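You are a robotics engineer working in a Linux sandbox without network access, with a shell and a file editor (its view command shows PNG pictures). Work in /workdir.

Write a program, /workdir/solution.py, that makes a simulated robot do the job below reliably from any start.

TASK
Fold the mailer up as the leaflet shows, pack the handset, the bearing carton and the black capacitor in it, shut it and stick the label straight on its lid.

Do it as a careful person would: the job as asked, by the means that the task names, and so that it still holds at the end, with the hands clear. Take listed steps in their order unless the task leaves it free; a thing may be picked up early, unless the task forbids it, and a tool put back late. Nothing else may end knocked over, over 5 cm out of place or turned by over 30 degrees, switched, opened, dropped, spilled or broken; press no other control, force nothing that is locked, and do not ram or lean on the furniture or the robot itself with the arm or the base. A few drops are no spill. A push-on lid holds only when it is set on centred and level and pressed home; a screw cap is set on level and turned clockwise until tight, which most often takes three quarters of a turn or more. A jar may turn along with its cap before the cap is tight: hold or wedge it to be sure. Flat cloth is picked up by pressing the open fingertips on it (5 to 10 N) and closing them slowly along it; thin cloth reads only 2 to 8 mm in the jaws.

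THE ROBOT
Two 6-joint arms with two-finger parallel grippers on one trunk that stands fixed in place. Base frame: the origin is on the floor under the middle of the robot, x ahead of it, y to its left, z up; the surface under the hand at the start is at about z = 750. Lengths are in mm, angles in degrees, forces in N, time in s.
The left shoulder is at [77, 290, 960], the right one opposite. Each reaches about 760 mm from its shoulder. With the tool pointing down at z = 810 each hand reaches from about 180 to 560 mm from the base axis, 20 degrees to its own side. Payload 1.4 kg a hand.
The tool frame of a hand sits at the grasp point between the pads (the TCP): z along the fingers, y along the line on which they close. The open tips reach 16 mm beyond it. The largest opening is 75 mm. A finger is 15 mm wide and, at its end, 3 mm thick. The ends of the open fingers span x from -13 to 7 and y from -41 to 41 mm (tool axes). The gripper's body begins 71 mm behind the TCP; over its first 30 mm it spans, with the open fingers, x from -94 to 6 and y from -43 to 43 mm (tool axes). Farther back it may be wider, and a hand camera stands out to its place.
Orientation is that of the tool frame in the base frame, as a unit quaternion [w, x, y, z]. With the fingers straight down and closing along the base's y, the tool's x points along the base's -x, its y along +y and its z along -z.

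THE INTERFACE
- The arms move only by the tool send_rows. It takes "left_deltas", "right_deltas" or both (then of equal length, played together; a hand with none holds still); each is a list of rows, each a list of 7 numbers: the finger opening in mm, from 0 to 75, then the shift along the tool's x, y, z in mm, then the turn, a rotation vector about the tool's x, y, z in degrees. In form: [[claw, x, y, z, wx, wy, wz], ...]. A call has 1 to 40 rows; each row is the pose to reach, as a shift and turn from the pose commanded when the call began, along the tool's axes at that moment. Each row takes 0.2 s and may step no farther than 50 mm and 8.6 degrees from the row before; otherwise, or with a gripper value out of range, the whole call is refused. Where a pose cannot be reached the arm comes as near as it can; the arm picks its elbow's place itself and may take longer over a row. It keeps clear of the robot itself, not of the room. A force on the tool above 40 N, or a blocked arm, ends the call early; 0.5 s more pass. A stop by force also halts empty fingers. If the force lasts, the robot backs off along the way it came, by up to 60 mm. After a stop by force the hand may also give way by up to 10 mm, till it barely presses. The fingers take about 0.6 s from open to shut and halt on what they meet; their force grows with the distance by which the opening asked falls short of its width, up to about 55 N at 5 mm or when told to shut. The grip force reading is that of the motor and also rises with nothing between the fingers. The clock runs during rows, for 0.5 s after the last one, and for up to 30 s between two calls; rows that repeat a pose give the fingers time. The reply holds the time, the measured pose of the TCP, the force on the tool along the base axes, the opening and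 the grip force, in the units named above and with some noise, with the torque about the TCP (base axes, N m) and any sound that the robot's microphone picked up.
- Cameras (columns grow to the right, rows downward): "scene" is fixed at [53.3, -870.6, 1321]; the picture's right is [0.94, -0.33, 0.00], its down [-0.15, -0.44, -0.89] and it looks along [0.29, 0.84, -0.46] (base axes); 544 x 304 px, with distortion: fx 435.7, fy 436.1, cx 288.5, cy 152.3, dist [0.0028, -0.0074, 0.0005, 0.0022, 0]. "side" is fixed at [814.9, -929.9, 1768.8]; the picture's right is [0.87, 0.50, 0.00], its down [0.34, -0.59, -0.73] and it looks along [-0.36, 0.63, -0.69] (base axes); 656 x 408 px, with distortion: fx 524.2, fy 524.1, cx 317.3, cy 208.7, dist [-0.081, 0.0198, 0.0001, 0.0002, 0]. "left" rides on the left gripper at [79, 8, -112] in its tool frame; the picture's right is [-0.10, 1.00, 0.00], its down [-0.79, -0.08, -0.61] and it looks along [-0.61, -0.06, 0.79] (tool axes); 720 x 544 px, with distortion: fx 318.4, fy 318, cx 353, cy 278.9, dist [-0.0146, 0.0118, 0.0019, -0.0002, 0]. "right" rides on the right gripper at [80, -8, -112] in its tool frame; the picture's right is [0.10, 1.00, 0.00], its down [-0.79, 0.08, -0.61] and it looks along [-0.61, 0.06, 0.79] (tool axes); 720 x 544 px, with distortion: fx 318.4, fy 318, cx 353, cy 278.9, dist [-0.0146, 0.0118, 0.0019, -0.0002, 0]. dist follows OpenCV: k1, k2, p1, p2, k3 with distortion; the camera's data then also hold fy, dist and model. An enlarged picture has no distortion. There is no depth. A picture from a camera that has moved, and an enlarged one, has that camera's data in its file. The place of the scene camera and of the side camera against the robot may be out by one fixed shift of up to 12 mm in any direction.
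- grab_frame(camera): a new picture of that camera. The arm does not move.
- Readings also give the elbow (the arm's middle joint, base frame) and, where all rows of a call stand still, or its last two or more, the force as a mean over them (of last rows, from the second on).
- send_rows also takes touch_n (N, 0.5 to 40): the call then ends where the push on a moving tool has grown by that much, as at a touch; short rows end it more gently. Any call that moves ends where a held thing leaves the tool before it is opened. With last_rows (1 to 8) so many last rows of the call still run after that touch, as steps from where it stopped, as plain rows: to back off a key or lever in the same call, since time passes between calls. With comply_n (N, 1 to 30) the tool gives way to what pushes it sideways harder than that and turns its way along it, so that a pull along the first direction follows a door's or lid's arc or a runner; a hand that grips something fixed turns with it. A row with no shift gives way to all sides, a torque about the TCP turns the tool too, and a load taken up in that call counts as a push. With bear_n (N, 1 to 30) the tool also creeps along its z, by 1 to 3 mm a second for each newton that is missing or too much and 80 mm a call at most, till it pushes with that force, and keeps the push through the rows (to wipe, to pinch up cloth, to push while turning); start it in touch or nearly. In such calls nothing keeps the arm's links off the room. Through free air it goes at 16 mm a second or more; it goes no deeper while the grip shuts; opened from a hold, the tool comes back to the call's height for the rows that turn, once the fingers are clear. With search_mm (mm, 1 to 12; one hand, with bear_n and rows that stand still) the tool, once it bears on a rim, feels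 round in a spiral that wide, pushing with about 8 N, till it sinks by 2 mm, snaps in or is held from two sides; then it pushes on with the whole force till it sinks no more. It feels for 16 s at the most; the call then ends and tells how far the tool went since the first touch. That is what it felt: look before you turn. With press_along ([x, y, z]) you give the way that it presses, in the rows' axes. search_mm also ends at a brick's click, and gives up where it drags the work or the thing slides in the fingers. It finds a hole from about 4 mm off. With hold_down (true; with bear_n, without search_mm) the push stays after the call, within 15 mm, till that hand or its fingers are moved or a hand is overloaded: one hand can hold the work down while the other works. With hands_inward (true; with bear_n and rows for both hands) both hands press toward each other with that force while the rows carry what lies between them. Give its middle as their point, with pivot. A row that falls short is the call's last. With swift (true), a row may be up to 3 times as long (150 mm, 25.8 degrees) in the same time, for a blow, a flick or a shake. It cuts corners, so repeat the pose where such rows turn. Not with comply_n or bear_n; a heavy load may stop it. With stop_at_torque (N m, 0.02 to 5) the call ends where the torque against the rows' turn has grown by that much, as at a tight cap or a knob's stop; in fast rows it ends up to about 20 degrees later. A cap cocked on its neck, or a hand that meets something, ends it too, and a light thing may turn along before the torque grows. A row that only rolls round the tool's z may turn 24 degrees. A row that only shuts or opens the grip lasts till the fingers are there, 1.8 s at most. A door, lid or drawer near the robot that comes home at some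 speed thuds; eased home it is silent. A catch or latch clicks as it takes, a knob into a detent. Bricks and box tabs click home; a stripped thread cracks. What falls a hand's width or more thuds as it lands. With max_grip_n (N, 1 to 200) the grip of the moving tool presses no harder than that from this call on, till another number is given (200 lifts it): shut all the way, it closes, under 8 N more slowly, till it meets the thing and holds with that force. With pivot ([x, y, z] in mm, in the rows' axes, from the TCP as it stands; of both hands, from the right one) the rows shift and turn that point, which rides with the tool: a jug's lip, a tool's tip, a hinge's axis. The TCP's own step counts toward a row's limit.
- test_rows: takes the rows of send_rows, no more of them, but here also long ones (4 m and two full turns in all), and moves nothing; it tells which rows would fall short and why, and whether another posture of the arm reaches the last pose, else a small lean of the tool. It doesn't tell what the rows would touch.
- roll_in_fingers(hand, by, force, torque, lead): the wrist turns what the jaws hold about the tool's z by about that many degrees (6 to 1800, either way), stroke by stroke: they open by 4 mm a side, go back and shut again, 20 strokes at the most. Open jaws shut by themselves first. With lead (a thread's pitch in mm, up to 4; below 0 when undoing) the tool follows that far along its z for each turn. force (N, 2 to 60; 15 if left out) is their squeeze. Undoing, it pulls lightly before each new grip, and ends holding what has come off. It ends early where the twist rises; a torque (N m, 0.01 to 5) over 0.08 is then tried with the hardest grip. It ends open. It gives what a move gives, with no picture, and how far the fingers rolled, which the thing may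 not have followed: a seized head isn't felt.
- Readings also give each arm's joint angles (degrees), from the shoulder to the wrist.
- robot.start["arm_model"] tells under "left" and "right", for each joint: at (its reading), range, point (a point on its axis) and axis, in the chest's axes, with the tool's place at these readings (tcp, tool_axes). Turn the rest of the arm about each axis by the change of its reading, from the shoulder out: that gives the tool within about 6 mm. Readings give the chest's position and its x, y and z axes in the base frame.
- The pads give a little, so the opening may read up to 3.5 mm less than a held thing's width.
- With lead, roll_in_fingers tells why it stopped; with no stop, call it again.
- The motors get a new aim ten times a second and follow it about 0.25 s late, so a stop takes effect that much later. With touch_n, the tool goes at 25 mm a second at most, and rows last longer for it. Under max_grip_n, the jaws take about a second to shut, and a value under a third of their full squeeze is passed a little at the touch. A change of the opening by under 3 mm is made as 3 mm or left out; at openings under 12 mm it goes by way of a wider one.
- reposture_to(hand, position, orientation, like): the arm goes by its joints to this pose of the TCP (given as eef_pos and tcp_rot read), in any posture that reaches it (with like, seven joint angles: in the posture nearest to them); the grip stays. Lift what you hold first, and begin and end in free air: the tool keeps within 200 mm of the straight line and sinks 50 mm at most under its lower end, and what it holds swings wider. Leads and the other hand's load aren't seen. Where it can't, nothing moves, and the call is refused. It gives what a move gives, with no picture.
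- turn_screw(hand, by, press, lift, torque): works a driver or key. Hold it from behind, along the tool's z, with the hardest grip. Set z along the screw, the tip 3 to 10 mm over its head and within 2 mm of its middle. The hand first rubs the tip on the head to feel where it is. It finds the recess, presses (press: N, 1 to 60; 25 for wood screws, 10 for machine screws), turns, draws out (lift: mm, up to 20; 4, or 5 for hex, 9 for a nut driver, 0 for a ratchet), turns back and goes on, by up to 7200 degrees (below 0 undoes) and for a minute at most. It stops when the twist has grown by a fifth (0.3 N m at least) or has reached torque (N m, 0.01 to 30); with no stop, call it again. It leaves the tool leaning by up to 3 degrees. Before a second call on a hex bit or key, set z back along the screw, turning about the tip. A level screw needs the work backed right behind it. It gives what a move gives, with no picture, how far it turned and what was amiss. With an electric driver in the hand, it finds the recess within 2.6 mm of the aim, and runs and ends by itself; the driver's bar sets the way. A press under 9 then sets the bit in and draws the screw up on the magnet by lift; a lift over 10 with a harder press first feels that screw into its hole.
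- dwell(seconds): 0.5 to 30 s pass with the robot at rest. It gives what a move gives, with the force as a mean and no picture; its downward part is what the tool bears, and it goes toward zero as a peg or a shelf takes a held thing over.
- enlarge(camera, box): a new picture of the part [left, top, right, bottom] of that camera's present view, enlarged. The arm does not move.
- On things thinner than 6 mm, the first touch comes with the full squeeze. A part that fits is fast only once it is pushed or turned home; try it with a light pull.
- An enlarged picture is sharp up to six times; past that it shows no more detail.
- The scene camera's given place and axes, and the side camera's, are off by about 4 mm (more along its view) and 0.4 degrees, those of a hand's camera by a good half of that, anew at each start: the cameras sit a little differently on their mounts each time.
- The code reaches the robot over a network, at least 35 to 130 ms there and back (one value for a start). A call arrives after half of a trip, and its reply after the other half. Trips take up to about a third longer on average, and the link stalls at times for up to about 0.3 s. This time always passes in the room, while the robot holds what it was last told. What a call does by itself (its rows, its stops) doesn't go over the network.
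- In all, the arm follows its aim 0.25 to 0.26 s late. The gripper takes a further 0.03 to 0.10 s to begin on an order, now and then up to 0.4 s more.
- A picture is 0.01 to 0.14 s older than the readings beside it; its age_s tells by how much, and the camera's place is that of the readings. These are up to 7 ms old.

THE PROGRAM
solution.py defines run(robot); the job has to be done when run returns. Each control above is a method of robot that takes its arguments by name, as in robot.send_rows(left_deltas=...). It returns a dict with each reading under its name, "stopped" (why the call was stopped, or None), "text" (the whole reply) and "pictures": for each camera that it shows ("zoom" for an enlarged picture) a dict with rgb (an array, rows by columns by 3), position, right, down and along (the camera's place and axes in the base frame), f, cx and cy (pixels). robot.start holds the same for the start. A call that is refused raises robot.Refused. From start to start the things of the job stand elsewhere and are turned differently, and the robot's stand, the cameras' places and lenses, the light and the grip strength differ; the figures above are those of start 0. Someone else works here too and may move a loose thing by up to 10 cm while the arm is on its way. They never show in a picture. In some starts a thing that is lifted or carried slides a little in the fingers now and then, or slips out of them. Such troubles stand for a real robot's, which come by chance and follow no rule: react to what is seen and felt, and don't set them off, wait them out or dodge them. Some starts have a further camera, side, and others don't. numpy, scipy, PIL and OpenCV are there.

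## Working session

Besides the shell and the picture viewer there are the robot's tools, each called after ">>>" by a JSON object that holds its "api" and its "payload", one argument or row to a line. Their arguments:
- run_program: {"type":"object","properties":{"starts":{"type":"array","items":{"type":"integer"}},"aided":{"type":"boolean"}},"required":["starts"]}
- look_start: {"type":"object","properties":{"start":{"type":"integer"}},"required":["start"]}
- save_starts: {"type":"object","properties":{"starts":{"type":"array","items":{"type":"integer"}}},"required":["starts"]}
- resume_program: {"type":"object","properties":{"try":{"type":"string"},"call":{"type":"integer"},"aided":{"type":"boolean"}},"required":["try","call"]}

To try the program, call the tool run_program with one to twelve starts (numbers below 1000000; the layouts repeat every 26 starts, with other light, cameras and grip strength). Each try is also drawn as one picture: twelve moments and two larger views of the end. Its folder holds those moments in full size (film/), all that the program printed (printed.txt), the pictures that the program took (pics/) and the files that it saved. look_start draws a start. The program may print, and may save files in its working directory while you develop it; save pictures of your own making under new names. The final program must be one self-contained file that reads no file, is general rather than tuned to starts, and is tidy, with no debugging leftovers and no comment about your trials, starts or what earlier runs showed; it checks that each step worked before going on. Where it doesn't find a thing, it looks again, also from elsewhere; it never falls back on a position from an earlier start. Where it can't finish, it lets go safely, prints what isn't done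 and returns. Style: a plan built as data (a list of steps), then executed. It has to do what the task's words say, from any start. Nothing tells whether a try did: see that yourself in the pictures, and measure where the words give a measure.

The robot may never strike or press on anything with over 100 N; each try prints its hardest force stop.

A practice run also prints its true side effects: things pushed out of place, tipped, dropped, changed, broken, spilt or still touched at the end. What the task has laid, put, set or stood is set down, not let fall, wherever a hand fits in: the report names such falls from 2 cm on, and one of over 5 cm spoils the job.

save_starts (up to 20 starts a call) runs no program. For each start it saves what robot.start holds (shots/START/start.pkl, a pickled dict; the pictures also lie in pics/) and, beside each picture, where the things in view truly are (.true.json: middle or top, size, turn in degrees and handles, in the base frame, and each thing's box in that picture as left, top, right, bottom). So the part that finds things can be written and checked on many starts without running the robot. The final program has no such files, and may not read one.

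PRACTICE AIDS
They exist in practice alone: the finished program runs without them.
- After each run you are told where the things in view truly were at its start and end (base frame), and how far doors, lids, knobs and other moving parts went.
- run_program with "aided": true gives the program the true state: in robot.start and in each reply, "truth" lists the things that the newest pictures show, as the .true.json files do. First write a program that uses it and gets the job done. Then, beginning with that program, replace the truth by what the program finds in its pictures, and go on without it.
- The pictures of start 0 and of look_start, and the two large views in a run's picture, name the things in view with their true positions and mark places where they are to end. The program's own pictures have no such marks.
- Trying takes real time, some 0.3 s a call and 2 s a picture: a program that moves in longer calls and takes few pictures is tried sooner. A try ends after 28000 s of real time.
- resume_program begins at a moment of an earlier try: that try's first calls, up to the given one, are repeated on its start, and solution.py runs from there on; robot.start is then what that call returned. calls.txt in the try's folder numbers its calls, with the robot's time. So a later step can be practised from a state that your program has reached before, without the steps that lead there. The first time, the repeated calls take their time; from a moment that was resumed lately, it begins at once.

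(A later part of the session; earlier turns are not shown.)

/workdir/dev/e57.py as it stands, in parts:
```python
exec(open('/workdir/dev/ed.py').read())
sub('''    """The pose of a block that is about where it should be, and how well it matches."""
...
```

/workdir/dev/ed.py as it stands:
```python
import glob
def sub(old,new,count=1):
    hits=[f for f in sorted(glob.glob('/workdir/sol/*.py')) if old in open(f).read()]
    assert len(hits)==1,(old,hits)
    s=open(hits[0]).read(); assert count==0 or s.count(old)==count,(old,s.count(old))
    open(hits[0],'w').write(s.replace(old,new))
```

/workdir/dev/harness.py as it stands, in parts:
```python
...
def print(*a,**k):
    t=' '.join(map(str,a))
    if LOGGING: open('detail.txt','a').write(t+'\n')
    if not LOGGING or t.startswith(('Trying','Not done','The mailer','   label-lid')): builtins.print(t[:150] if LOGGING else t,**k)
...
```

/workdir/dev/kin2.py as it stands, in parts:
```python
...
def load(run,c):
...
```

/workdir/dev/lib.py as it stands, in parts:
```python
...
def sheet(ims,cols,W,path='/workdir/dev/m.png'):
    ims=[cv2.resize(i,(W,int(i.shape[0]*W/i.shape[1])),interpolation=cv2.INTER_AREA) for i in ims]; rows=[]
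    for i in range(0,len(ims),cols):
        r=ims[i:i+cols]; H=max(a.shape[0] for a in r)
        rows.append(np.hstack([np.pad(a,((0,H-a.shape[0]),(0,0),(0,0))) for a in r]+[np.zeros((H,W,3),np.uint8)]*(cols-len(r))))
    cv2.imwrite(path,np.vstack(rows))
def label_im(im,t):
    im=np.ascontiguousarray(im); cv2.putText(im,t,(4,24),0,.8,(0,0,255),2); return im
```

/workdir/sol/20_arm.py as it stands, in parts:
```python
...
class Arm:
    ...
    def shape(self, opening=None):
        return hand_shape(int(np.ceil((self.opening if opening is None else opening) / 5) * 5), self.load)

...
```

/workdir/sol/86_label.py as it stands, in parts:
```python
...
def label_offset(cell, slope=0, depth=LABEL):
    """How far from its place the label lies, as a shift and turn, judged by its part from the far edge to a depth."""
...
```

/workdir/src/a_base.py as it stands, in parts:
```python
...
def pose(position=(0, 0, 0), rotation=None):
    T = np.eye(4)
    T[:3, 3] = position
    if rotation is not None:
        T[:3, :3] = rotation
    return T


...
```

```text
truly, at the start (base frame, mm): mailer middle [387.0, 10.0, 763.0], turned -90.0 degrees; handset middle [487.0, 332.0, 770.0], turned -6.0 degrees; mailer inside top [391.0, 10.0, 764.0], turned -90.0 degrees; bearing carton middle [299.0, 359.0, 770.0], turned -77.0 degrees; black capacitor middle [472.0, 244.0, 771.0], turned 176.0 degrees; label middle [427.0, -310.0, 837.0], turned -90.0 degrees; mailer left inner wall middle [387.0, 193.0, 763.0], turned to -0.0 degrees (shut 90.0, open 0.0); mailer left wall top middle [387.0, 160.0, 763.0], turned to -0.0 degrees (shut 90.0, open 0.0); mailer left front ear middle [302.0, 118.0, 763.0], turned to -0.0 degrees (shut 90.0, open 0.0); mailer left outer wall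 middle [387.0, 127.0, 763.0], turned to 0.0 degrees (shut 90.0, open 0.0); label feeder middle [460.0, -310.0, 799.0], turned -90.0 degrees; mailer left back ear middle [472.0, 118.0, 763.0], turned to 0.0 degrees (shut 90.0, open 0.0); mailer front wall middle [300.0, 10.0, 763.0], turned to 0.0 degrees (shut 90.0, open 0.0); mailer right inner wall middle [387.0, -173.0, 763.0], turned to -0.0 degrees (shut 90.0, open 0.0); mailer right wall top middle [387.0, -140.0, 763.0], turned to -0.0 degrees (shut 90.0, open 0.0); mailer left lid wing middle [561.0, 111.0, 763.0], turned to 0.0 degrees (shut 90.0, open 0.0)
truly, at the end (base frame, mm): mailer middle [411.0, 1.0, 763.0], turned -87.0 degrees; mailer inside top [415.0, 1.0, 764.0], turned -87.0 degrees; bearing carton middle [411.0, -46.0, 772.0], turned 8.0 degrees; black capacitor middle [406.0, 48.0, 773.0], turned 174.0 degrees; label middle [409.0, -25.0, 824.0], turned -88.0 degrees; label feeder middle [460.0, -310.0, 799.0], turned -90.0 degrees; mailer left wall top middle [407.0, 85.0, 825.0], turned to 87.5 degrees (shut 90.0, open 0.0); mailer right wall top middle [415.0, -83.0, 825.0], turned to 88.0 degrees (shut 90.0, open 0.0); mailer right front ear middle [383.0, -84.0, 793.0], turned to 89.5 degrees (shut 90.0, open 0.0); mailer left front ear middle [376.0, 83.0, 793.0], turned to 89.5 degrees (shut 90.0, open 0.0); mailer left outer wall middle [407.0, 87.0, 794.0], turned to 89.6 degrees (shut 90.0, open 0.0); mailer right outer wall middle [415.0, -85.0, 794.0], turned to 89.6 degrees (shut 90.0, open 0.0); mailer left inner wall middle [407.0, 82.0, 795.0], turned to 91.8 degrees (shut 90.0, open 0.0); mailer left lid wing middle [408.0, 77.0, 800.0], turned to 93.1 degrees (shut 90.0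, open 0.0); mailer right inner wall middle [415.0, -80.0, 795.0], turned to 91.7 degrees (shut 90.0, open 0.0); mailer right lid wing middle [415.0, -77.0, 800.0], turned to 88.7 degrees (shut 90.0, open 0.0)
truly, parts that move: mailer left inner wall turns from 90 (shut) to 0 (open) degrees: -0 at the start, -0 to 108.1 on the way, 91.8 at the end; mailer left wall top turns from 90 (shut) to 0 (open) degrees: -0 at the start, -0 to 100.7 on the way, 87.5 at the end; mailer left front ear turns from 90 (shut) to 0 (open) degrees: -0 at the start, -6.6 to 151.1 on the way, 89.5 at the end; mailer left outer wall turns from 90 (shut) to 0 (open) degrees: 0 at the start, -0.2 to 90.4 on the way, 89.6 at the end; mailer left back ear turns from 90 (shut) to 0 (open) degrees: 0 at the start, -14.2 to 149 on the way, 89.5 at the end; mailer front wall turns from 90 (shut) to 0 (open) degrees: 0 at the start, -5.5 to 143.8 on the way, 89.4 at the end; mailer right inner wall turns from 90 (shut) to 0 (open) degrees: -0 at the start, -0 to 107.5 on the way, 91.7 at the end; mailer right wall top turns from 90 (shut) to 0 (open) degrees: -0 at the start, -0 to 102.4 on the way, 88 at the end
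The mailer is folded, packed, shut and labelled.

start 412: the program ran to its end; ended at 1043 s after 1219 calls; force stops 0; side effects: none; picture: runs/113_start412/film.png
truly, at the start (base frame, mm): mailer middle [487.0, 10.0, 763.0], turned -90.0 degrees; handset middle [495.0, 398.0, 770.0], turned 19.0 degrees; mailer inside top [491.0, 10.0, 764.0], turned -90.0 degrees; bearing carton middle [465.0, 266.0, 770.0], turned -137.0 degrees; black capacitor middle [544.0, 308.0, 771.0], turned -45.0 degrees; label middle [527.0, -310.0, 837.0], turned -90.0 degrees; label feeder middle [560.0, -310.0, 799.0], turned -90.0 degrees; mailer right inner wall middle [487.0, -173.0, 763.0], turned to -0.0 degrees (shut 90.0, open 0.0); mailer right front ear middle [402.0, -98.0, 763.0], turned to -0.0 degrees (shut 90.0, open 0.0); mailer right wall top middle [487.0, -140.0, 763.0], turned to -0.0 degrees (shut 90.0, open 0.0); mailer right outer wall middle [487.0, -107.0, 763.0], turned to 0.0 degrees (shut 90.0, open 0.0); mailer left inner wall middle [487.0, 193.0, 763.0], turned to -0.0 degrees (shut 90.0, open 0.0)
truly, at the end (base frame, mm): mailer middle [439.0, -2.0, 763.0], turned -89.0 degrees; handset middle [436.0, 2.0, 772.0], turned 90.0 degrees; bearing carton middle [435.0, -46.0, 772.0], turned -83.0 degrees; black capacitor middle [439.0, 48.0, 773.0], turned -6.0 degrees; label middle [438.0, -22.0, 824.0], turned -89.0 degrees; label feeder middle [560.0, -310.0, 799.0], turned -90.0 degrees; mailer right wall top middle [440.0, -86.0, 825.0], turned to 88.0 degrees (shut 90.0, open 0.0); mailer left wall top middle [438.0, 82.0, 825.0], turned to 87.7 degrees (shut 90.0, open 0.0); mailer right outer wall middle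 [440.0, -88.0, 794.0], turned to 89.6 degrees (shut 90.0, open 0.0); mailer left front ear middle [406.0, 81.0, 793.0], turned to 89.5 degrees (shut 90.0, open 0.0); mailer right inner wall middle [440.0, -83.0, 795.0], turned to 91.8 degrees (shut 90.0, open 0.0); mailer right lid wing middle [440.0, -80.0, 800.0], turned to 88.6 degrees (shut 90.0, open 0.0); mailer left outer wall middle [438.0, 84.0, 794.0], turned to 89.6 degrees (shut 90.0, open 0.0); mailer left inner wall middle [438.0, 79.0, 795.0], turned to 91.6 degrees (shut 90.0, open 0.0); mailer left lid wing middle [438.0, 75.0, 800.0], turned to 91.7 degrees (shut 90.0, open 0.0); mailer right back ear middle [471.0, -85.0, 792.0], turned to 89.5 degrees (shut 90.0, open 0.0)
truly, parts that move: mailer right inner wall turns from 90 (shut) to 0 (open) degrees: -0 at the start, -0 to 105.9 on the way, 91.8 at the end; mailer right front ear turns from 90 (shut) to 0 (open) degrees: -0 at the start, -0.9 to 149.2 on the way, 89.5 at the end; mailer right wall top turns from 90 (shut) to 0 (open) degrees: -0 at the start, -0 to 102.1 on the way, 88 at the end; mailer right outer wall turns from 90 (shut) to 0 (open) degrees: 0 at the start, 0 to 90.4 on the way, 89.6 at the end; mailer left inner wall turns from 90 (shut) to 0 (open) degrees: -0 at the start, -0 to 107.4 on the way, 91.6 at the end; mailer right back ear turns from 90 (shut) to 0 (open) degrees: 0 at the start, -1.2 to 153.8 on the way, 89.5 at the end; mailer left wall top turns from 90 (shut) to 0 (open) degrees: -0 at the start, -0 to 101.8 on the way, 87.7 at the end; mailer left front ear turns from 90 (shut) to 0 (open) degrees: -0 at the start, -6.4 to 155.6 on the way, 89.5 at the end
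The mailer is folded, packed, shut and labelled.

start 413: the program ran to its end; ended at 1180 s after 1255 calls; force stops 0; side effects: none; picture: runs/113_start413/film.png
truly, at the start (base frame, mm): mailer middle [460.0, -66.0, 763.0], turned -25.0 degrees; handset middle [388.0, 289.0, 770.0], turned 39.0 degrees; mailer inside top [462.0, -62.0, 764.0], turned -25.0 degrees; bearing carton middle [275.0, 390.0, 770.0], turned -13.0 degrees; black capacitor middle [477.0, 346.0, 771.0], turned 121.0 degrees; label middle [427.0, -310.0, 837.0], turned -90.0 degrees; mailer left front ear middle [326.0, -98.0, 763.0], turned to -0.0 degrees (shut 90.0, open 0.0); mailer left inner wall middle [294.0, 11.0, 763.0], turned to -0.0 degrees (shut 90.0, open 0.0); mailer left wall top middle [324.0, -2.0, 763.0], turned to -0.0 degrees (shut 90.0, open 0.0); mailer left outer wall middle [354.0, -16.0, 763.0], turned to 0.0 degrees (shut 90.0, open 0.0); mailer front wall middle [423.0, -144.0, 763.0], turned to 0.0 degrees (shut 90.0, open 0.0); mailer left lid wing middle [442.0, 135.0, 763.0], turned to 0.0 degrees (shut 90.0, open 0.0); mailer left back ear middle [398.0, 57.0, 763.0], turned to 0.0 degrees (shut 90.0, open 0.0); packing board middle [469.0, 10.0, 756.0], turned -90.0 degrees; mailer back wall middle [497.0, 13.0, 763.0], turned to -0.0 degrees (shut 90.0, open 0.0); label feeder middle [460.0, -310.0, 799.0], turned -90.0 degrees
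truly, at the end (base frame, mm): mailer middle [429.0, 1.0, 763.0], turned -89.0 degrees; handset middle [430.0, 4.0, 772.0], turned 92.0 degrees; mailer inside top [433.0, 1.0, 764.0], turned -89.0 degrees; bearing carton middle [424.0, -44.0, 772.0], turned -82.0 degrees; black capacitor middle [427.0, 48.0, 773.0], turned 175.0 degrees; label middle [430.0, -19.0, 824.0], turned -89.0 degrees; label feeder middle [460.0, -310.0, 799.0], turned -90.0 degrees; mailer left wall top middle [428.0, 85.0, 825.0], turned to 87.6 degrees (shut 90.0, open 0.0); mailer right wall top middle [431.0, -82.0, 825.0], turned to 87.6 degrees (shut 90.0, open 0.0); mailer left front ear middle [396.0, 84.0, 793.0], turned to 89.5 degrees (shut 90.0, open 0.0); mailer right front ear middle [399.0, -83.0, 793.0], turned to 89.5 degrees (shut 90.0, open 0.0); mailer left outer wall middle [428.0, 87.0, 794.0], turned to 89.6 degrees (shut 90.0, open 0.0); mailer right outer wall middle [431.0, -85.0, 794.0], turned to 89.6 degrees (shut 90.0, open 0.0); mailer left inner wall middle [428.0, 82.0, 795.0], turned to 91.8 degrees (shut 90.0, open 0.0); mailer left lid wing middle [428.0, 78.0, 800.0], turned to 92.8 degrees (shut 90.0, open 0.0); mailer right inner wall middle [431.0, -80.0, 795.0], turned to 92.1 degrees (shut 90.0, open 0.0)
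truly, parts that move: mailer left front ear turns from 90 (shut) to 0 (open) degrees: -0 at the start, -7.6 to 154 on the way, 89.5 at the end; mailer left inner wall turns from 90 (shut) to 0 (open) degrees: -0 at the start, -0 to 107.7 on the way, 91.8 at the end; mailer left wall top turns from 90 (shut) to 0 (open) degrees: -0 at the start, -0 to 103.1 on the way, 87.6 at the end; mailer left outer wall turns from 90 (shut) to 0 (open) degrees: 0 at the start, -0.4 to 90.4 on the way, 89.6 at the end; mailer front wall turns from 90 (shut) to 0 (open) degrees: 0 at the start, -6 to 144.6 on the way, 89.4 at the end; mailer left lid wing turns from 90 (shut) to 0 (open) degrees: 0 at the start, -9 to 158.9 on the way, 92.8 at the end; mailer left back ear turns from 90 (shut) to 0 (open) degrees: 0 at the start, -15.1 to 153.3 on the way, 89.5 at the end; mailer back wall turns from 90 (shut) to 0 (open) degrees: -0 at the start, -1.1 to 131.8 on the way, 90.7 at the end
The mailer is folded, packed, shut and labelled.
```

```bash
cd /workdir && cat sol/86_label.py; ls runs/113_start411 runs/113_start411/film; ls runs/113_start411/pics | tail -20
```

```text
# ---------------------------------------------------------------------------- the label

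LABEL_ON_LID = (173.5, -19)
LABEL_BEND = np.array([-LABEL / 6, 0, 0])      # the label bends up here, about where it leaves its feeder
LABEL_TAIL = LABEL / 2 - LABEL_BEND[0]
LABEL_PRESS = 7
PEEL = ((15, 8), (20, 16), (20, 24), (15, 34), (5, 48), (0, 85))      # curl and lift


def label_place(cell):
    """Where the label is to lie, turned as on its feeder."""
    return pose(cell.mailer.point('lid', *LABEL_ON_LID, -CARD / 2), rz(cell.mailer.yaw()))


def corner_grip(pitch, flip, heading, x=-33, y=-35):
    """The tool on the label's near right corner, which is bent up by a pitch, in the label's frame."""
    return about(LABEL_BEND, ry(pitch)) @ at((x, y, 0), rz(heading) @ [[0, 0, 1], [flip, 0, 0], [0, flip, 0]])


def peeling(label, curl, lift):
    """The frame of the pinched corner, curled up toward the label's middle and lifted."""
    return label @ pose((lift / 4, lift / 8, lift)) @ about((0, -LABEL / 6, 0), rx(-curl))


def laying(place, slope):
    """The label's frame while its far edge is on its place and the rest still slopes."""
    return place @ pose((LABEL_TAIL * (1 - np.cos(np.radians(slope))), 0, LABEL_TAIL * np.sin(np.radians(slope))))


def plan_labelling(cell):
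    """The grip that serves both to peel the label and to lay it."""
    grips = list(product((34, 40, 48, 56), (1, -1), range(0, 76, 15)))
    place = label_place(cell)
    frames = [pose(shift) @ cell.label for shift in ((-30, 0, -12), (0, 0, -10), ZERO)]
    frames += [peeling(cell.label, *stage) for stage in ((30, 8), *PEEL[1::2])] + [raised(laying(place, 55), 14), place]
    scenes = [cell.obstacles('right', without=('other hand', 'label'))] * len(frames)
    poses = cell.choose('right', grips, lambda grip, k: frames[k] @ corner_grip(*grip), scenes, [30] * 3 + [0] * (len(frames) - 4) + [10],
                        penalties=np.array([abs(pitch - 40) / 4 + abs(heading - 30) / 10 for pitch, _, heading in grips]), forces=ZERO)
    return inv(place) @ poses[-1]


def peel_label(cell):
    """Pinch the label's overhanging corner and peel it off the feeder; where it holds, the corner is curled more."""
    park(cell, 'left')
    find_label(cell)
    place, grip = label_place(cell), plan_labelling(cell)
    over = [pose((0, 30, height)) @ place @ grip for height in (0, 60, 120)]
    cell.travel('left', cell.vantage('left', place[:3, 3] + 25 * UP, 290, cell.mailer.yaw() - 100, 32, beside=swept_by(cell, 'right', over)))
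    cell.travel('right', pose((-30, 0, -12)) @ cell.label @ grip, 30)
    cell.settle('right', 2, 1)
    cell.glide('right', [raised(cell.label @ grip, -10), cell.label @ grip], speed=40)
    cell.grip('right', 0, PINCH_FORCE, 1.0)
    for curl, lift in PEEL:
        for more in (0, 15, -25, 15):
            insist(cell, 'right', peeling(cell.label, curl + more, lift) @ grip, ZERO, 30 + lift / 3)
            tipinfo(cell, 'right')
            if cell.miss('right')[2] < 11:
                break
        else:
            raise Trouble('the label does not come off')
    cell.label_grip = grip
    cell.look(['left'], {'lid': 2}, (8, 8, 0.3, 0.2, 0.2, 3))


def label_offset(cell, slope=0, depth=LABEL):
    """How far from its place the label lies, as a shift and turn, judged by its part from the far edge to a depth."""
    place, view = label_place(cell), cell.view('left')
    view.doubt = (4, 1)
    fit_mailer([view], cell.mailer, np.full(6, 1e-3), {})
    part = apply(pose((LABEL / 2, 0, 0), ry(slope)), corners((-depth, 0), (-LABEL / 2, LABEL / 2), (0,)))
    offset = lambda p: pose((p[0], p[1], 0), rz(p[2]))
    match = lambda p: match_solid([view], ['white'], apply(place @ offset(p), part))
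    found, value = climb(match, max(product(range(-16, 17, 4), range(-16, 17, 4), range(-20, 21, 5)), key=match), (2, 2, 2), 5)
    print('   label', found, value)
    if value < 0.33:
        raise Trouble('the label is not on the lid')
    return offset(found)


def lay_label(cell):
    """Set the label's far edge on the lid, slide it to its place by sight and let the rest down."""
    if cell.label_grip is None:
        return
    grip, place = cell.label_grip, label_place(cell) @ pose((-3, 0, 0))
    insist(cell, 'right', raised(laying(place, 55), 20) @ grip, ZERO, 90)
    cell.settle('right')
    for slope in (55, 40, 28):
        insist(cell, 'right', laying(place, slope) @ grip, None, 40)
    for _ in range(4):
        insist(cell, 'right', laying(place, 18) @ grip, None, 30)
        cell.settle('right')
        offset = label_offset(cell, 14, 25)
        place = place @ inv(offset)
        report(cell)
        if np.less(gap(offset, np.eye(4)), (1.5, 1)).all():
            break
    insist(cell, 'right', laying(place, 0) @ grip, None, 25, wait=0.4)


def press_spots(cell, spots, last_force=0):
    """Press the label on at these spots with the left fingertips; with a last force they stay on the last one."""
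    points = apply(label_place(cell), np.c_[spots, np.zeros(len(spots))])
    rotations, forces = leaning(cell, (0, 15, 30, 42)), np.outer([LABEL_PRESS] * (len(spots) - 1) + [max(LABEL_PRESS, last_force)], -UP)
    poses = cell.choose('left', rotations, lambda R, k: standing(points[k], R), [cell.obstacles('left')] * len(points),
                        penalties=np.array([10 * (1 + R[2, 2]) for R in rotations]), forces=forces)
    cell.travel('left', raised(poses[0], 30), 0)
    for T, force in zip(poses, forces):
        cell.glide('left', [raised(T, 16), raised(T, 3)], ZERO, 70)
        cell.glide('left', [T, T], [ZERO, force], 40, wait=0.2)
        tipinfo(cell, 'left')
        if T is not poses[-1] or not last_force:
            lift_off(cell, 'left', 16)


def stick_label(cell):
    """Press the label's far part on and hold it down while the fingers come off its glue."""
    if cell.label_grip is not None:
        press_spots(cell, [(33, 0), (33, 33), (33, -33), (0, 33), (0, 0), (6, -20)], 12)
        cell.grip('right', 10)
        insist(cell, 'right', backed(cell.arms['right'].target(), 48), ZERO, 25)
        cell.label_grip = None
        snap(cell, 'released', ('side',))
        lift_off(cell, 'left', 16)


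def smooth_label(cell):
    """Press the label's near part on, and see that it lies on the lid."""
    watch(cell, 'right')
    press_spots(cell, [(-33, 0), (-33, -33), (-33, 33)])
    watch(cell, 'left')
    cell.look(HANDS, {'lid': 4})
    label_offset(cell)
    cell.labelled = True
runs/113_start411:
calls.txt
film
film.png
pics
printed.txt
solution.py

runs/113_start411/film:
00_0s.png
01_37s.png
02_74s.png
03_126s.png
04_179s.png
05_251s.png
06_350s.png
07_478s.png
08_625s.png
09_777s.png
10_908s.png
11_1022s.png
969_right.json
969_right.png
970_zoom.json
970_zoom.png
971_zoom.json
971_zoom.png
980_left.json
980_left.png
981_right.json
981_right.png
982_zoom.json
982_zoom.png
983_zoom.json
983_zoom.png
989_right.json
989_right.png
990_zoom.json
990_zoom.png
991_zoom.json
991_zoom.png
```

View /workdir/runs/113_start411/film.png

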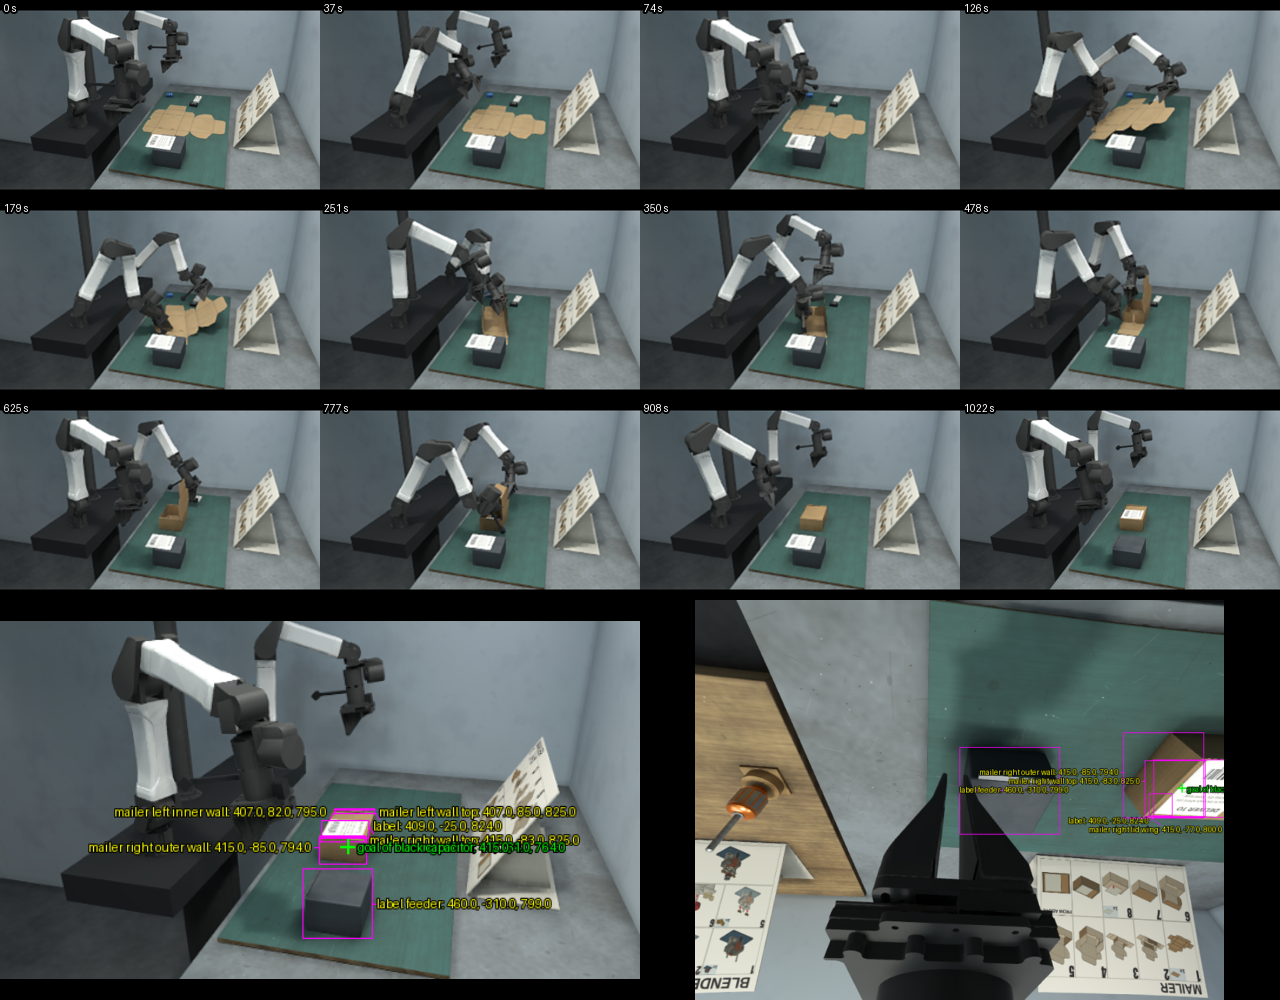

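```bash
cd /workdir && head -5 runs/113_start411/calls.txt | cut -c1-200; cat > dev/e59.py <<'E'
exec(open('/workdir/dev/lib.py').read())
import os
A=[];B=[]
for d in sorted(glob.glob('runs/%s*'%sys.argv[1])):
    fs=sorted(glob.glob(d+'/pics/*.png'),key=lambda f:int(os.path.basename(f).split('_')[0]))
    num=lambda f:int(os.path.basename(f).split('_')[0])
    ns={num(f) for f in fs}
    lefts=[f for f in fs if 'left' in f]
    lone=[f for f in lefts if num(f)+1 not in ns and num(f)-1 not in ns and num(f)>500]
    # last lone left picture of the first long stretch without right pictures
    rights=[num(f) for f in fs if 'right' in f]
    gaps=[(b-a,b) for a,b in zip(rights,rights[1:]) if a>500 and sum(a<num(f)<b for f in lone)>=6]
    end=max(gaps)[1]
    f=[f for f in lone if num(f)<end][-1]
    A.append(label_im(cv2.imread(f)[60:420,150:570],d[-3:])); B.append(label_im(cv2.imread(lefts[-1])[60:360,190:540],d[-3:]))
sheet(A,4,330,'dev/m.png'); sheet(B,4,330,'dev/m2.png')
E
python3 dev/e59.py 113
```

```text
1 0.5 s test_rows
2 1.7 s send_rows
3 1.8 s test_rows
4 3.4 s send_rows
5 3.7 s test_rows
```

View /workdir/dev/m.png

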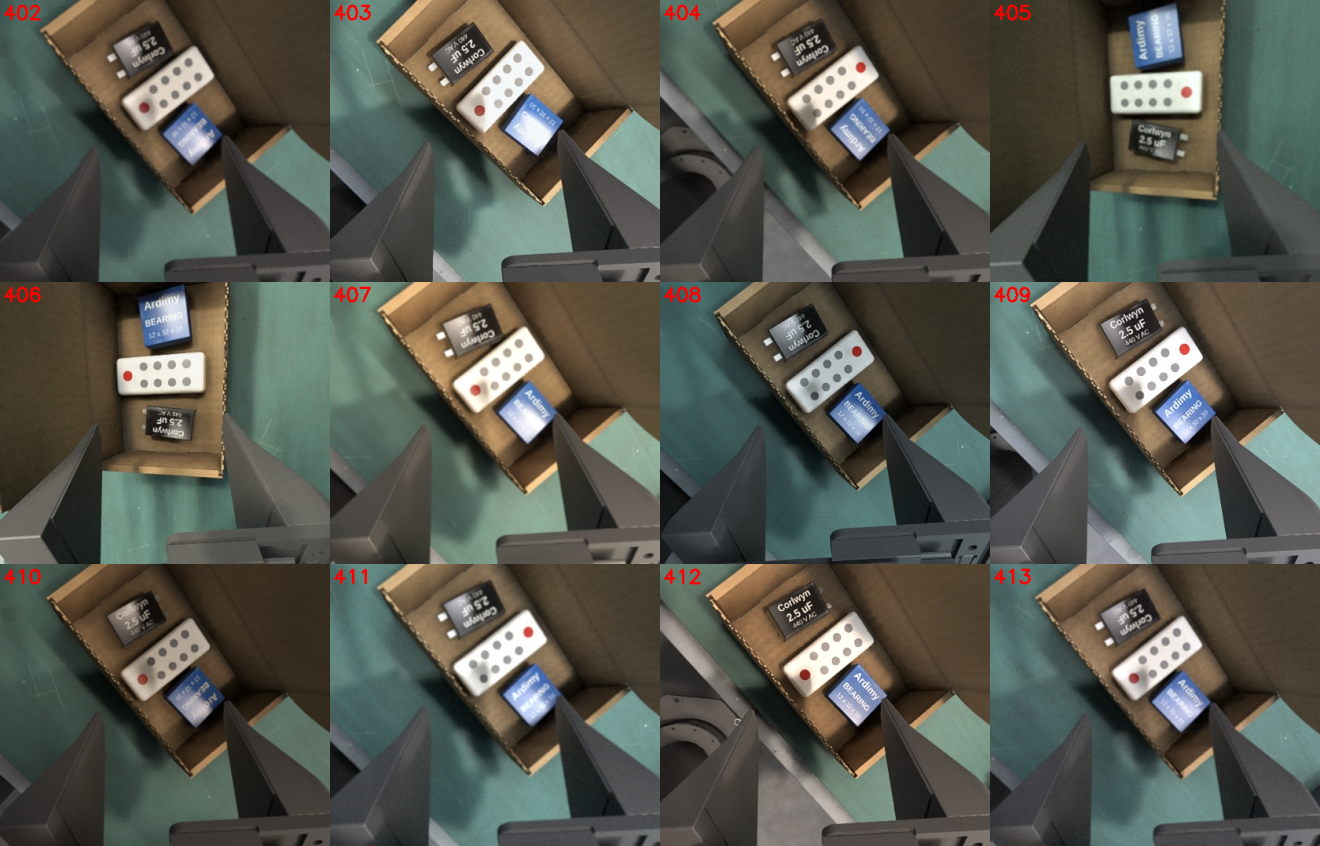

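View /workdir/dev/m2.png

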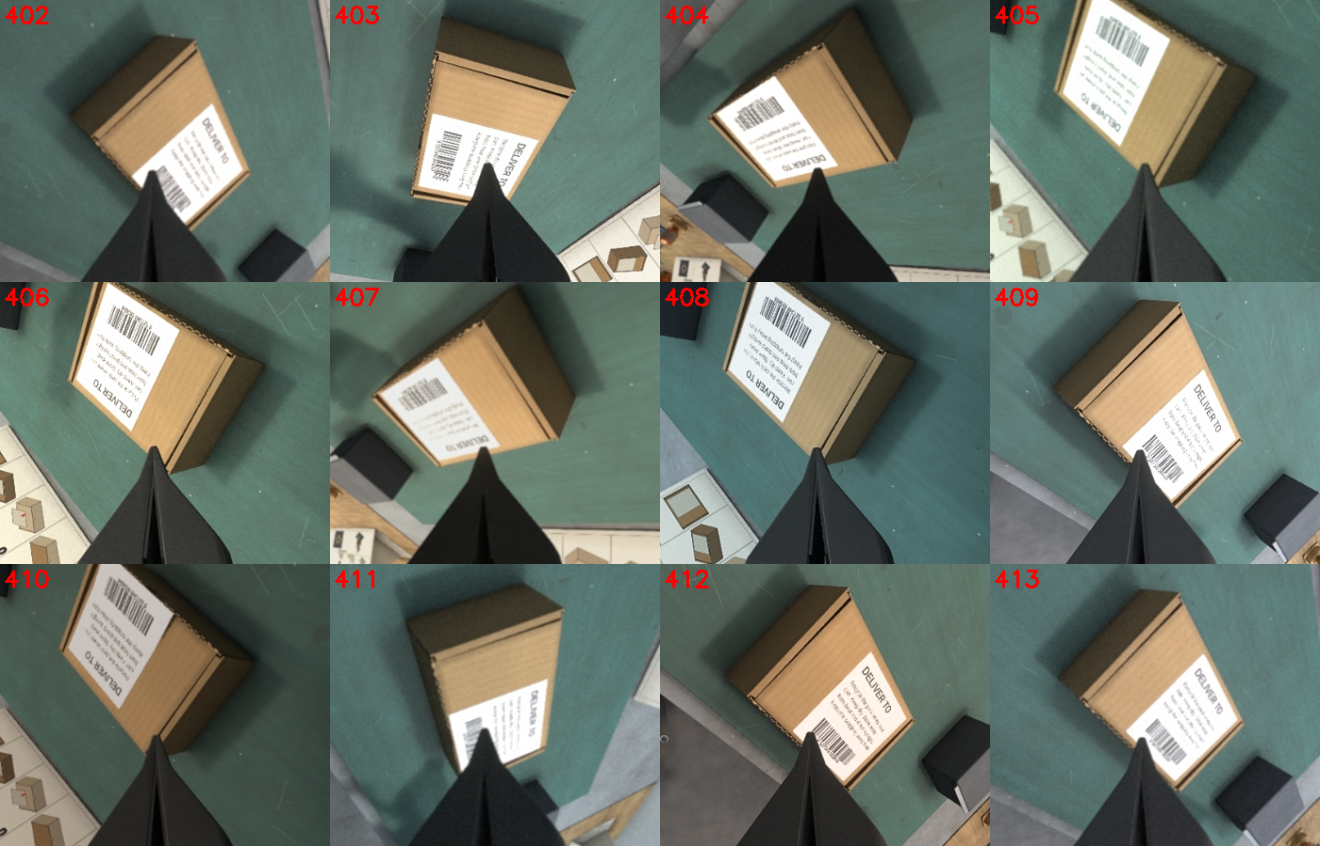

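```bash
cd /workdir && cat > dev/e60.py <<'E'
exec(open('/workdir/dev/lib.py').read())
import os
A=[]
for s in sys.argv[2:]:
    d=glob.glob('runs/%s_start%s'%(sys.argv[1],s))[0]
    fs=sorted(glob.glob(d+'/pics/*.png'),key=lambda f:int(os.path.basename(f).split('_')[0]))
    for f in fs[-4:]:
        im=cv2.imread(f)
        if 'zoom' not in f:
            j=json.load(open(f[:-4]+'.json')); 
            w=(im.min(2)>0.8*np.percentile(im.min(2),99.5)).astype(np.uint8); w[:,:200]=0; w[:,520:]=0; w[340:]=0
            y,x=np.median(np.argwhere(w),axis=0).astype(int); x0,y0=max(0,x-100),max(0,y-100); im=cv2.resize(im[y0:y0+200,x0:x0+200],(600,600),interpolation=cv2.INTER_CUBIC)
        else:
            h,w=im.shape[:2]; im=im[h//6:5*h//6,w//2-h//3:w//2+h//3]
        A.append(label_im(im,s))
sheet(A,4,370)
E
python3 dev/e60.py 113 404 410 411; sed -n 1,36p sol/30_mailer.py
```

```text
# ---------------------------------------------------------------------------- the mailer's build

BOARD_Z = 762.0
CARD = 1.6
SIDES = {'left': 1, 'right': -1}


def mirrored(points):
    return [(x, -y) for x, y in points[::-1]]


def build_panels():
    """The flat blank, x toward the lid: name -> (parent, point on the crease, fold axis, outline)."""
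    notch = [(-118 + 10.5 * np.sin(a), -10.5 * np.cos(a)) for a in np.linspace(0, np.pi, 7)]
    corner = [(263 + 22 * np.sin(a), 51 + 22 * np.cos(a)) for a in np.linspace(0, np.pi / 2, 5)]
    ear = [(58, 83.3), (58.2, 131), (62.1, 135), (101, 135), (114.8, 110.6), (116.4, 83.3)]
    wing = [(121, 77.5), (121.7, 86.4), (125.6, 96), (131.3, 104.1), (139, 111.8), (152.5, 121.8),
            (166.7, 130.8), (204.8, 130.8), (223.3, 77.5)]
    panels = {
        'floor': (None, (0, 0), (0, 0), [(-56, -86), (-56, 86), (56, 86), (56, -86)]),
        'front': ('floor', (-56, 0), (0, 1), [(-56, 83.3), (-56, -83.3), (-118, -83.3)] + notch + [(-118, 83.3)]),
        'back': ('floor', (56, 0), (0, -1), [(56, -83.3), (56, 83.3), (118, 83.3), (118, -83.3)]),
        'lid': ('back', (118, 0), (0, -1), [(118, -77.5), (118, 77.5), (228.3, 77.5), (228.3, -77.5)]),
        'tuck': ('lid', (228.3, 0), (0, -1), [(228.3, -73), (228.3, 73)] + corner + mirrored(corner)),
    }
    for side, s in SIDES.items():
        for name, parent, crease, outline in (
                ('front ear', 'front', 83.3, [(-x, y) for x, y in ear[::-1]]),
                ('back ear', 'back', 83.3, ear),
                ('outer', 'floor', 86, [(-57, 86), (-57, 147.6), (57, 147.6), (57, 86)]),
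                ('top', side + ' outer', 147.8, [(-53.7, 147.8), (-53.7, 152.6), (53.7, 152.6), (53.7, 147.8)]),
                ('inner', side + ' top', 152.6, [(-53.7, 152.6), (-51, 212.6), (51, 212.6), (53.7, 152.6)]),
                ('wing', 'lid', 77.5, wing)):
            panels[f'{side} {name}'] = (parent, (0, s * crease), (s, 0), outline if s > 0 else mirrored(outline))
    return {name: (parent, np.array([*point, 0.0]), np.array([*axis, 0.0]), np.array(outline, float))
            for name, (parent, point, axis, outline) in panels.items()}
```

View /workdir/dev/m.png

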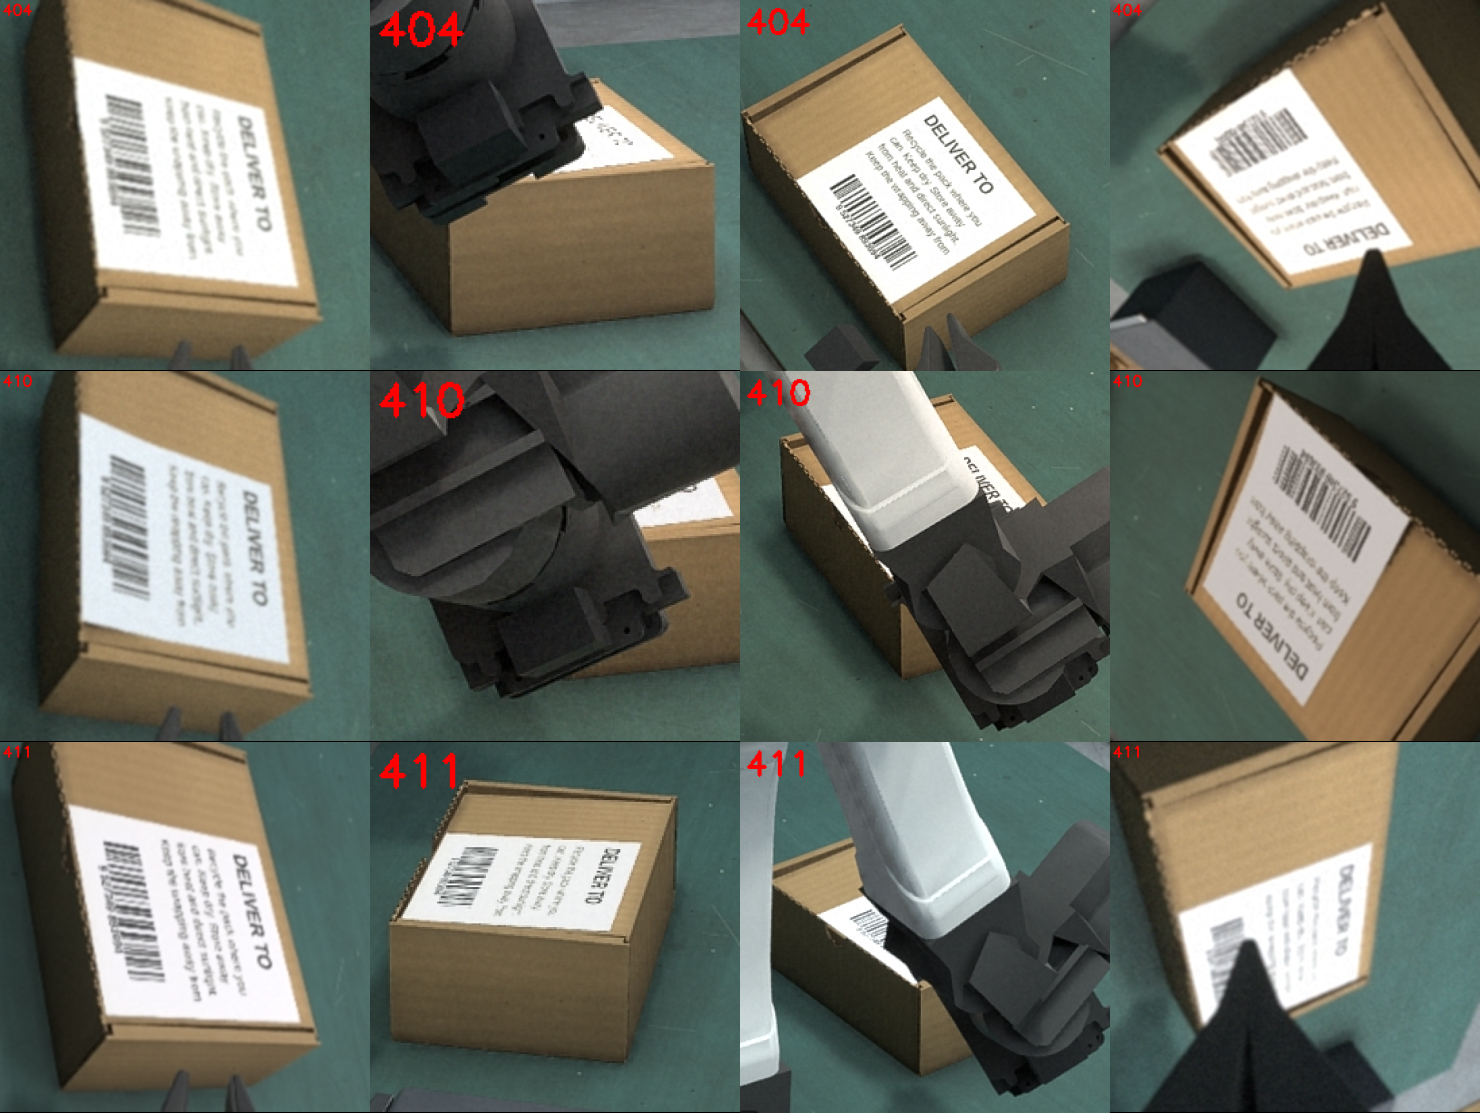

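```bash
cd /workdir && cmp solution.py solution.final; for d in runs/08[0127]* runs/10[26]* runs/110*; do if grep -q "smooth_label" $d/detail.txt 2>/dev/null; then echo $(basename $d) $(grep "^   label \[" $d/detail.txt | sed 's/   label //; s/\] 0\.\(..\)[0-9]*/]\1/' | tr -s ' ') $(grep label-lid $d/detail.txt); fi; done | cut -c1-220
```

```text
081_start0 [-5.6 5. -0.6 3.4]65 [0.9 2. 0.6 0.6]67 [-1.3 0. -1.9 -1.1]71 [-0.8 2. -1.1 0.6]65 [ 1.1 -3.9 1.3 0. ]89
081_start1 [-4.8 0.9 -1.9 0.6]58 [0.4 2.4 0.2 1.5]58 [ 0. 2.6 -1.5 -2.2]58 [ 0. -0.4 0. -2.2]61 [ 0. -9.8 2.8 0. ]67
081_start13 [-10.6 0. -0.8 1.3]58 [ 2.8 5. -3.4 -0.2]58 [ 0. -0.9 -0.2 -1.3]58 [-0.4 -2.9 2.1 0. ]83
081_start5 [-5. 0.8 -0.8 1.5]67 [-0.9 1.1 0.2 2.2]71 [-2.2 -2.6 -0.8 0. ]92
081_start9 [ 0. 8.1 -7.1 -0.8]47 [-0.4 0. 1.7 0. ]56 [ 1.8 -0.2 0.2 -2.4]56 [-3.2 0.2 -1.7 -1.1]56 [-0.6 -7.4 6.8 0. ]81
102_start306 [-4.4 2.4 -1.9]58 [0. 0.9 0.5]57 [-1. -2.2 -1.9]93
102_start309 [-2.6 -1.9 0.2]59 [ 0.9 -2. 0.2]58 [ 0.1 0.4 -0.5]58 [-2. -2.4 -0.1]93
102_start323 [-0.4 1.4 0. ]58 [-2.1 -0.5 -1.5]87
102_start366 [-2.6 -3.1 2.1]59 [ 0.2 1. -1. ]59 [-4.1 -1.1 -1.2]95
102_start368 [-6.4 -2. 0.2]59 [1.1 1.1 0.8]59 [-0.9 -1.9 -0.2]59 [1. 0.9 0. ]59 [-4. -6. -2.1]86
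102_start374 [-3.8 -1.5 -0.1]57 [-1.5 1. 0.5]58 [ 1.4 -1.1 -0.6]58 [-0.8 1.5 0. ]57 [-1.9 -2. -0.5]87
102_start382 [-4.1 -0.9 0.5]58 [ 2. 1. -0.2]59 [-3.2 1.4 1. ]59 [ 4. -0.5 -1.5]57 [-3.8 -6.9 0. ]92
102_start383 [-4.8 -2.9 0. ]58 [0.8 1. 0. ]59 [-3.4 -5.5 -1.5]89
106_start300 [-3.4 1.2 0.9]59 [-0.8 1.4 0. ]58 [ 0.8 -0.8 0.9]59 [-0.4 -7.9 -1.1]85
106_start309 [-1.9 -0.5 0.6]58 [0.9 0.6 0.2]57 [-1.5 -1.6 -1. ]97
106_start371 [-3.2 -1.4 0. ]57 [ 0. 1. -0.1]58 [-7.2 -4. -1.1]83
106_start373 [ 1.8 2. -0.2]61 [-1.2 -0.4 0. ]60 [-1.8 -1.1 -1.6]91
106_start376 [-6.1 -1.5 0.4]58 [-0.1 1.2 0.5]58 [-2.9 -6. -0.6]95
106_start379 [-4.2 4.1 -0.5]59 [0.5 0.8 0.2]60 [-0.2 -2.6 -1.4]86
106_start389 [-3.9 -1.5 0.2]60 [ 0.9 -0.6 0. ]60 [-5. -3.2 -1.2]84
110_start390 [ 1.8 -8.4 0. ]57 [0.9 2.8 1. ]58 [ 1.1 -0.9 -0.2]58 [ 0.6 -3.8 -2.8]86
110_start391 [-6.8 -2.2 0.5]61 [ 1.6 -0.1 0. ]60 [-3.1 0.8 1. ]60 [ 3.5 -0.5 -1. ]60 [-4. 0.2 -1.9]83
110_start392 [-0.2 1.1 0.8]61 [-1.9 0. -2.1]89
110_start393 [-2. -5.8 -0.5]59 [0.1 1. 0. ]59 [-5.1 -1.6 -0.1]87
110_start394 [-2.2 -2.4 0.2]56 [0. 0.1 0.1]56 [-1.2 2.8 -0.5]81
110_start395 [-3.8 -4. -0.1]57 [ 1.4 0.4 -0.1]59 [-6.1 -3. -2. ]85
110_start396 [-2.1 -1.8 0.6]58 [ 1.9 -0.4 0. ]58 [-2.2 -1.4 -0.5]58 [1. 2.5 1. ]58 [-1.1 -3.5 -2.1]88
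110_start397 [-1.6 -1.5 0. ]57 [ 0.5 1.4 -0.4]58 [-2.9 0.5 -1.2]93
110_start398 [-2.8 -1.4 0. ]58 [ 2. -0.6 -0.2]57 [-1.5 1.2 0.2]57 [ 0.1 -1.2 0. ]58 [-4.4 -4.6 -1.5]82
110_start399 [1.1 1.9 0.5]60 [-0.2 -0.5 0.5]61 [-1.4 -5.8 -1.8]92
110_start400 [-9.5 -2.1 1.6]55 [1.8 0.8 0. ]55 [-1.6 2.4 0.5]55 [-0.8 -2. -0.1]57 [ 0.4 -6. -1.6]95
110_start401 [-3. 3.4 -1.5]57 [0.5 1.9 0.9]58 [-0.5 -3.2 -0.8]58 [0.5 2. 0.8]58 [-1.8 -3.2 -0.8]91
```

```bash
cd /workdir && cat > dev/e61.py <<'E'
exec(open('/workdir/dev/ed.py').read())
sub("""LABEL_PRESS = 7
""","""LABEL_CREEP = (-2.5, -3.5, 0)      # the label creeps toward the fingers as it is let down
LABEL_PRESS = 7
""")
sub("        offset = label_offset(cell, 14, 25)\n","        offset = pose(LABEL_CREEP) @ label_offset(cell, 14, 25)\n")
E
python3 dev/e61.py; sync; cat > dev/e62.py <<'E'
exec(open('/workdir/dev/lib.py').read())
import os
d=glob.glob('runs/%s*'%sys.argv[1])[0]; a,b=int(sys.argv[2]),int(sys.argv[3])
num=lambda f:int(os.path.basename(f).split('_')[0])
fs=[f for f in sorted(glob.glob(d+'/pics/*.png'),key=num) if a<=num(f)<=b]
print([os.path.basename(f)[:-4] for f in fs])
sheet([label_im(cv2.resize(cv2.imread(f),(400,300),interpolation=cv2.INTER_AREA),os.path.basename(f)[:-4]) for f in fs][:20],5,300)
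E
python3 dev/e62.py 113_start403 690 790
```

```text
['721_left', '726_left', '729_left', '747_left', '748_zoom', '749_zoom', '779_left', '780_right', '781_zoom', '782_zoom', '783_left', '784_right', '785_zoom', '786_zoom']
```

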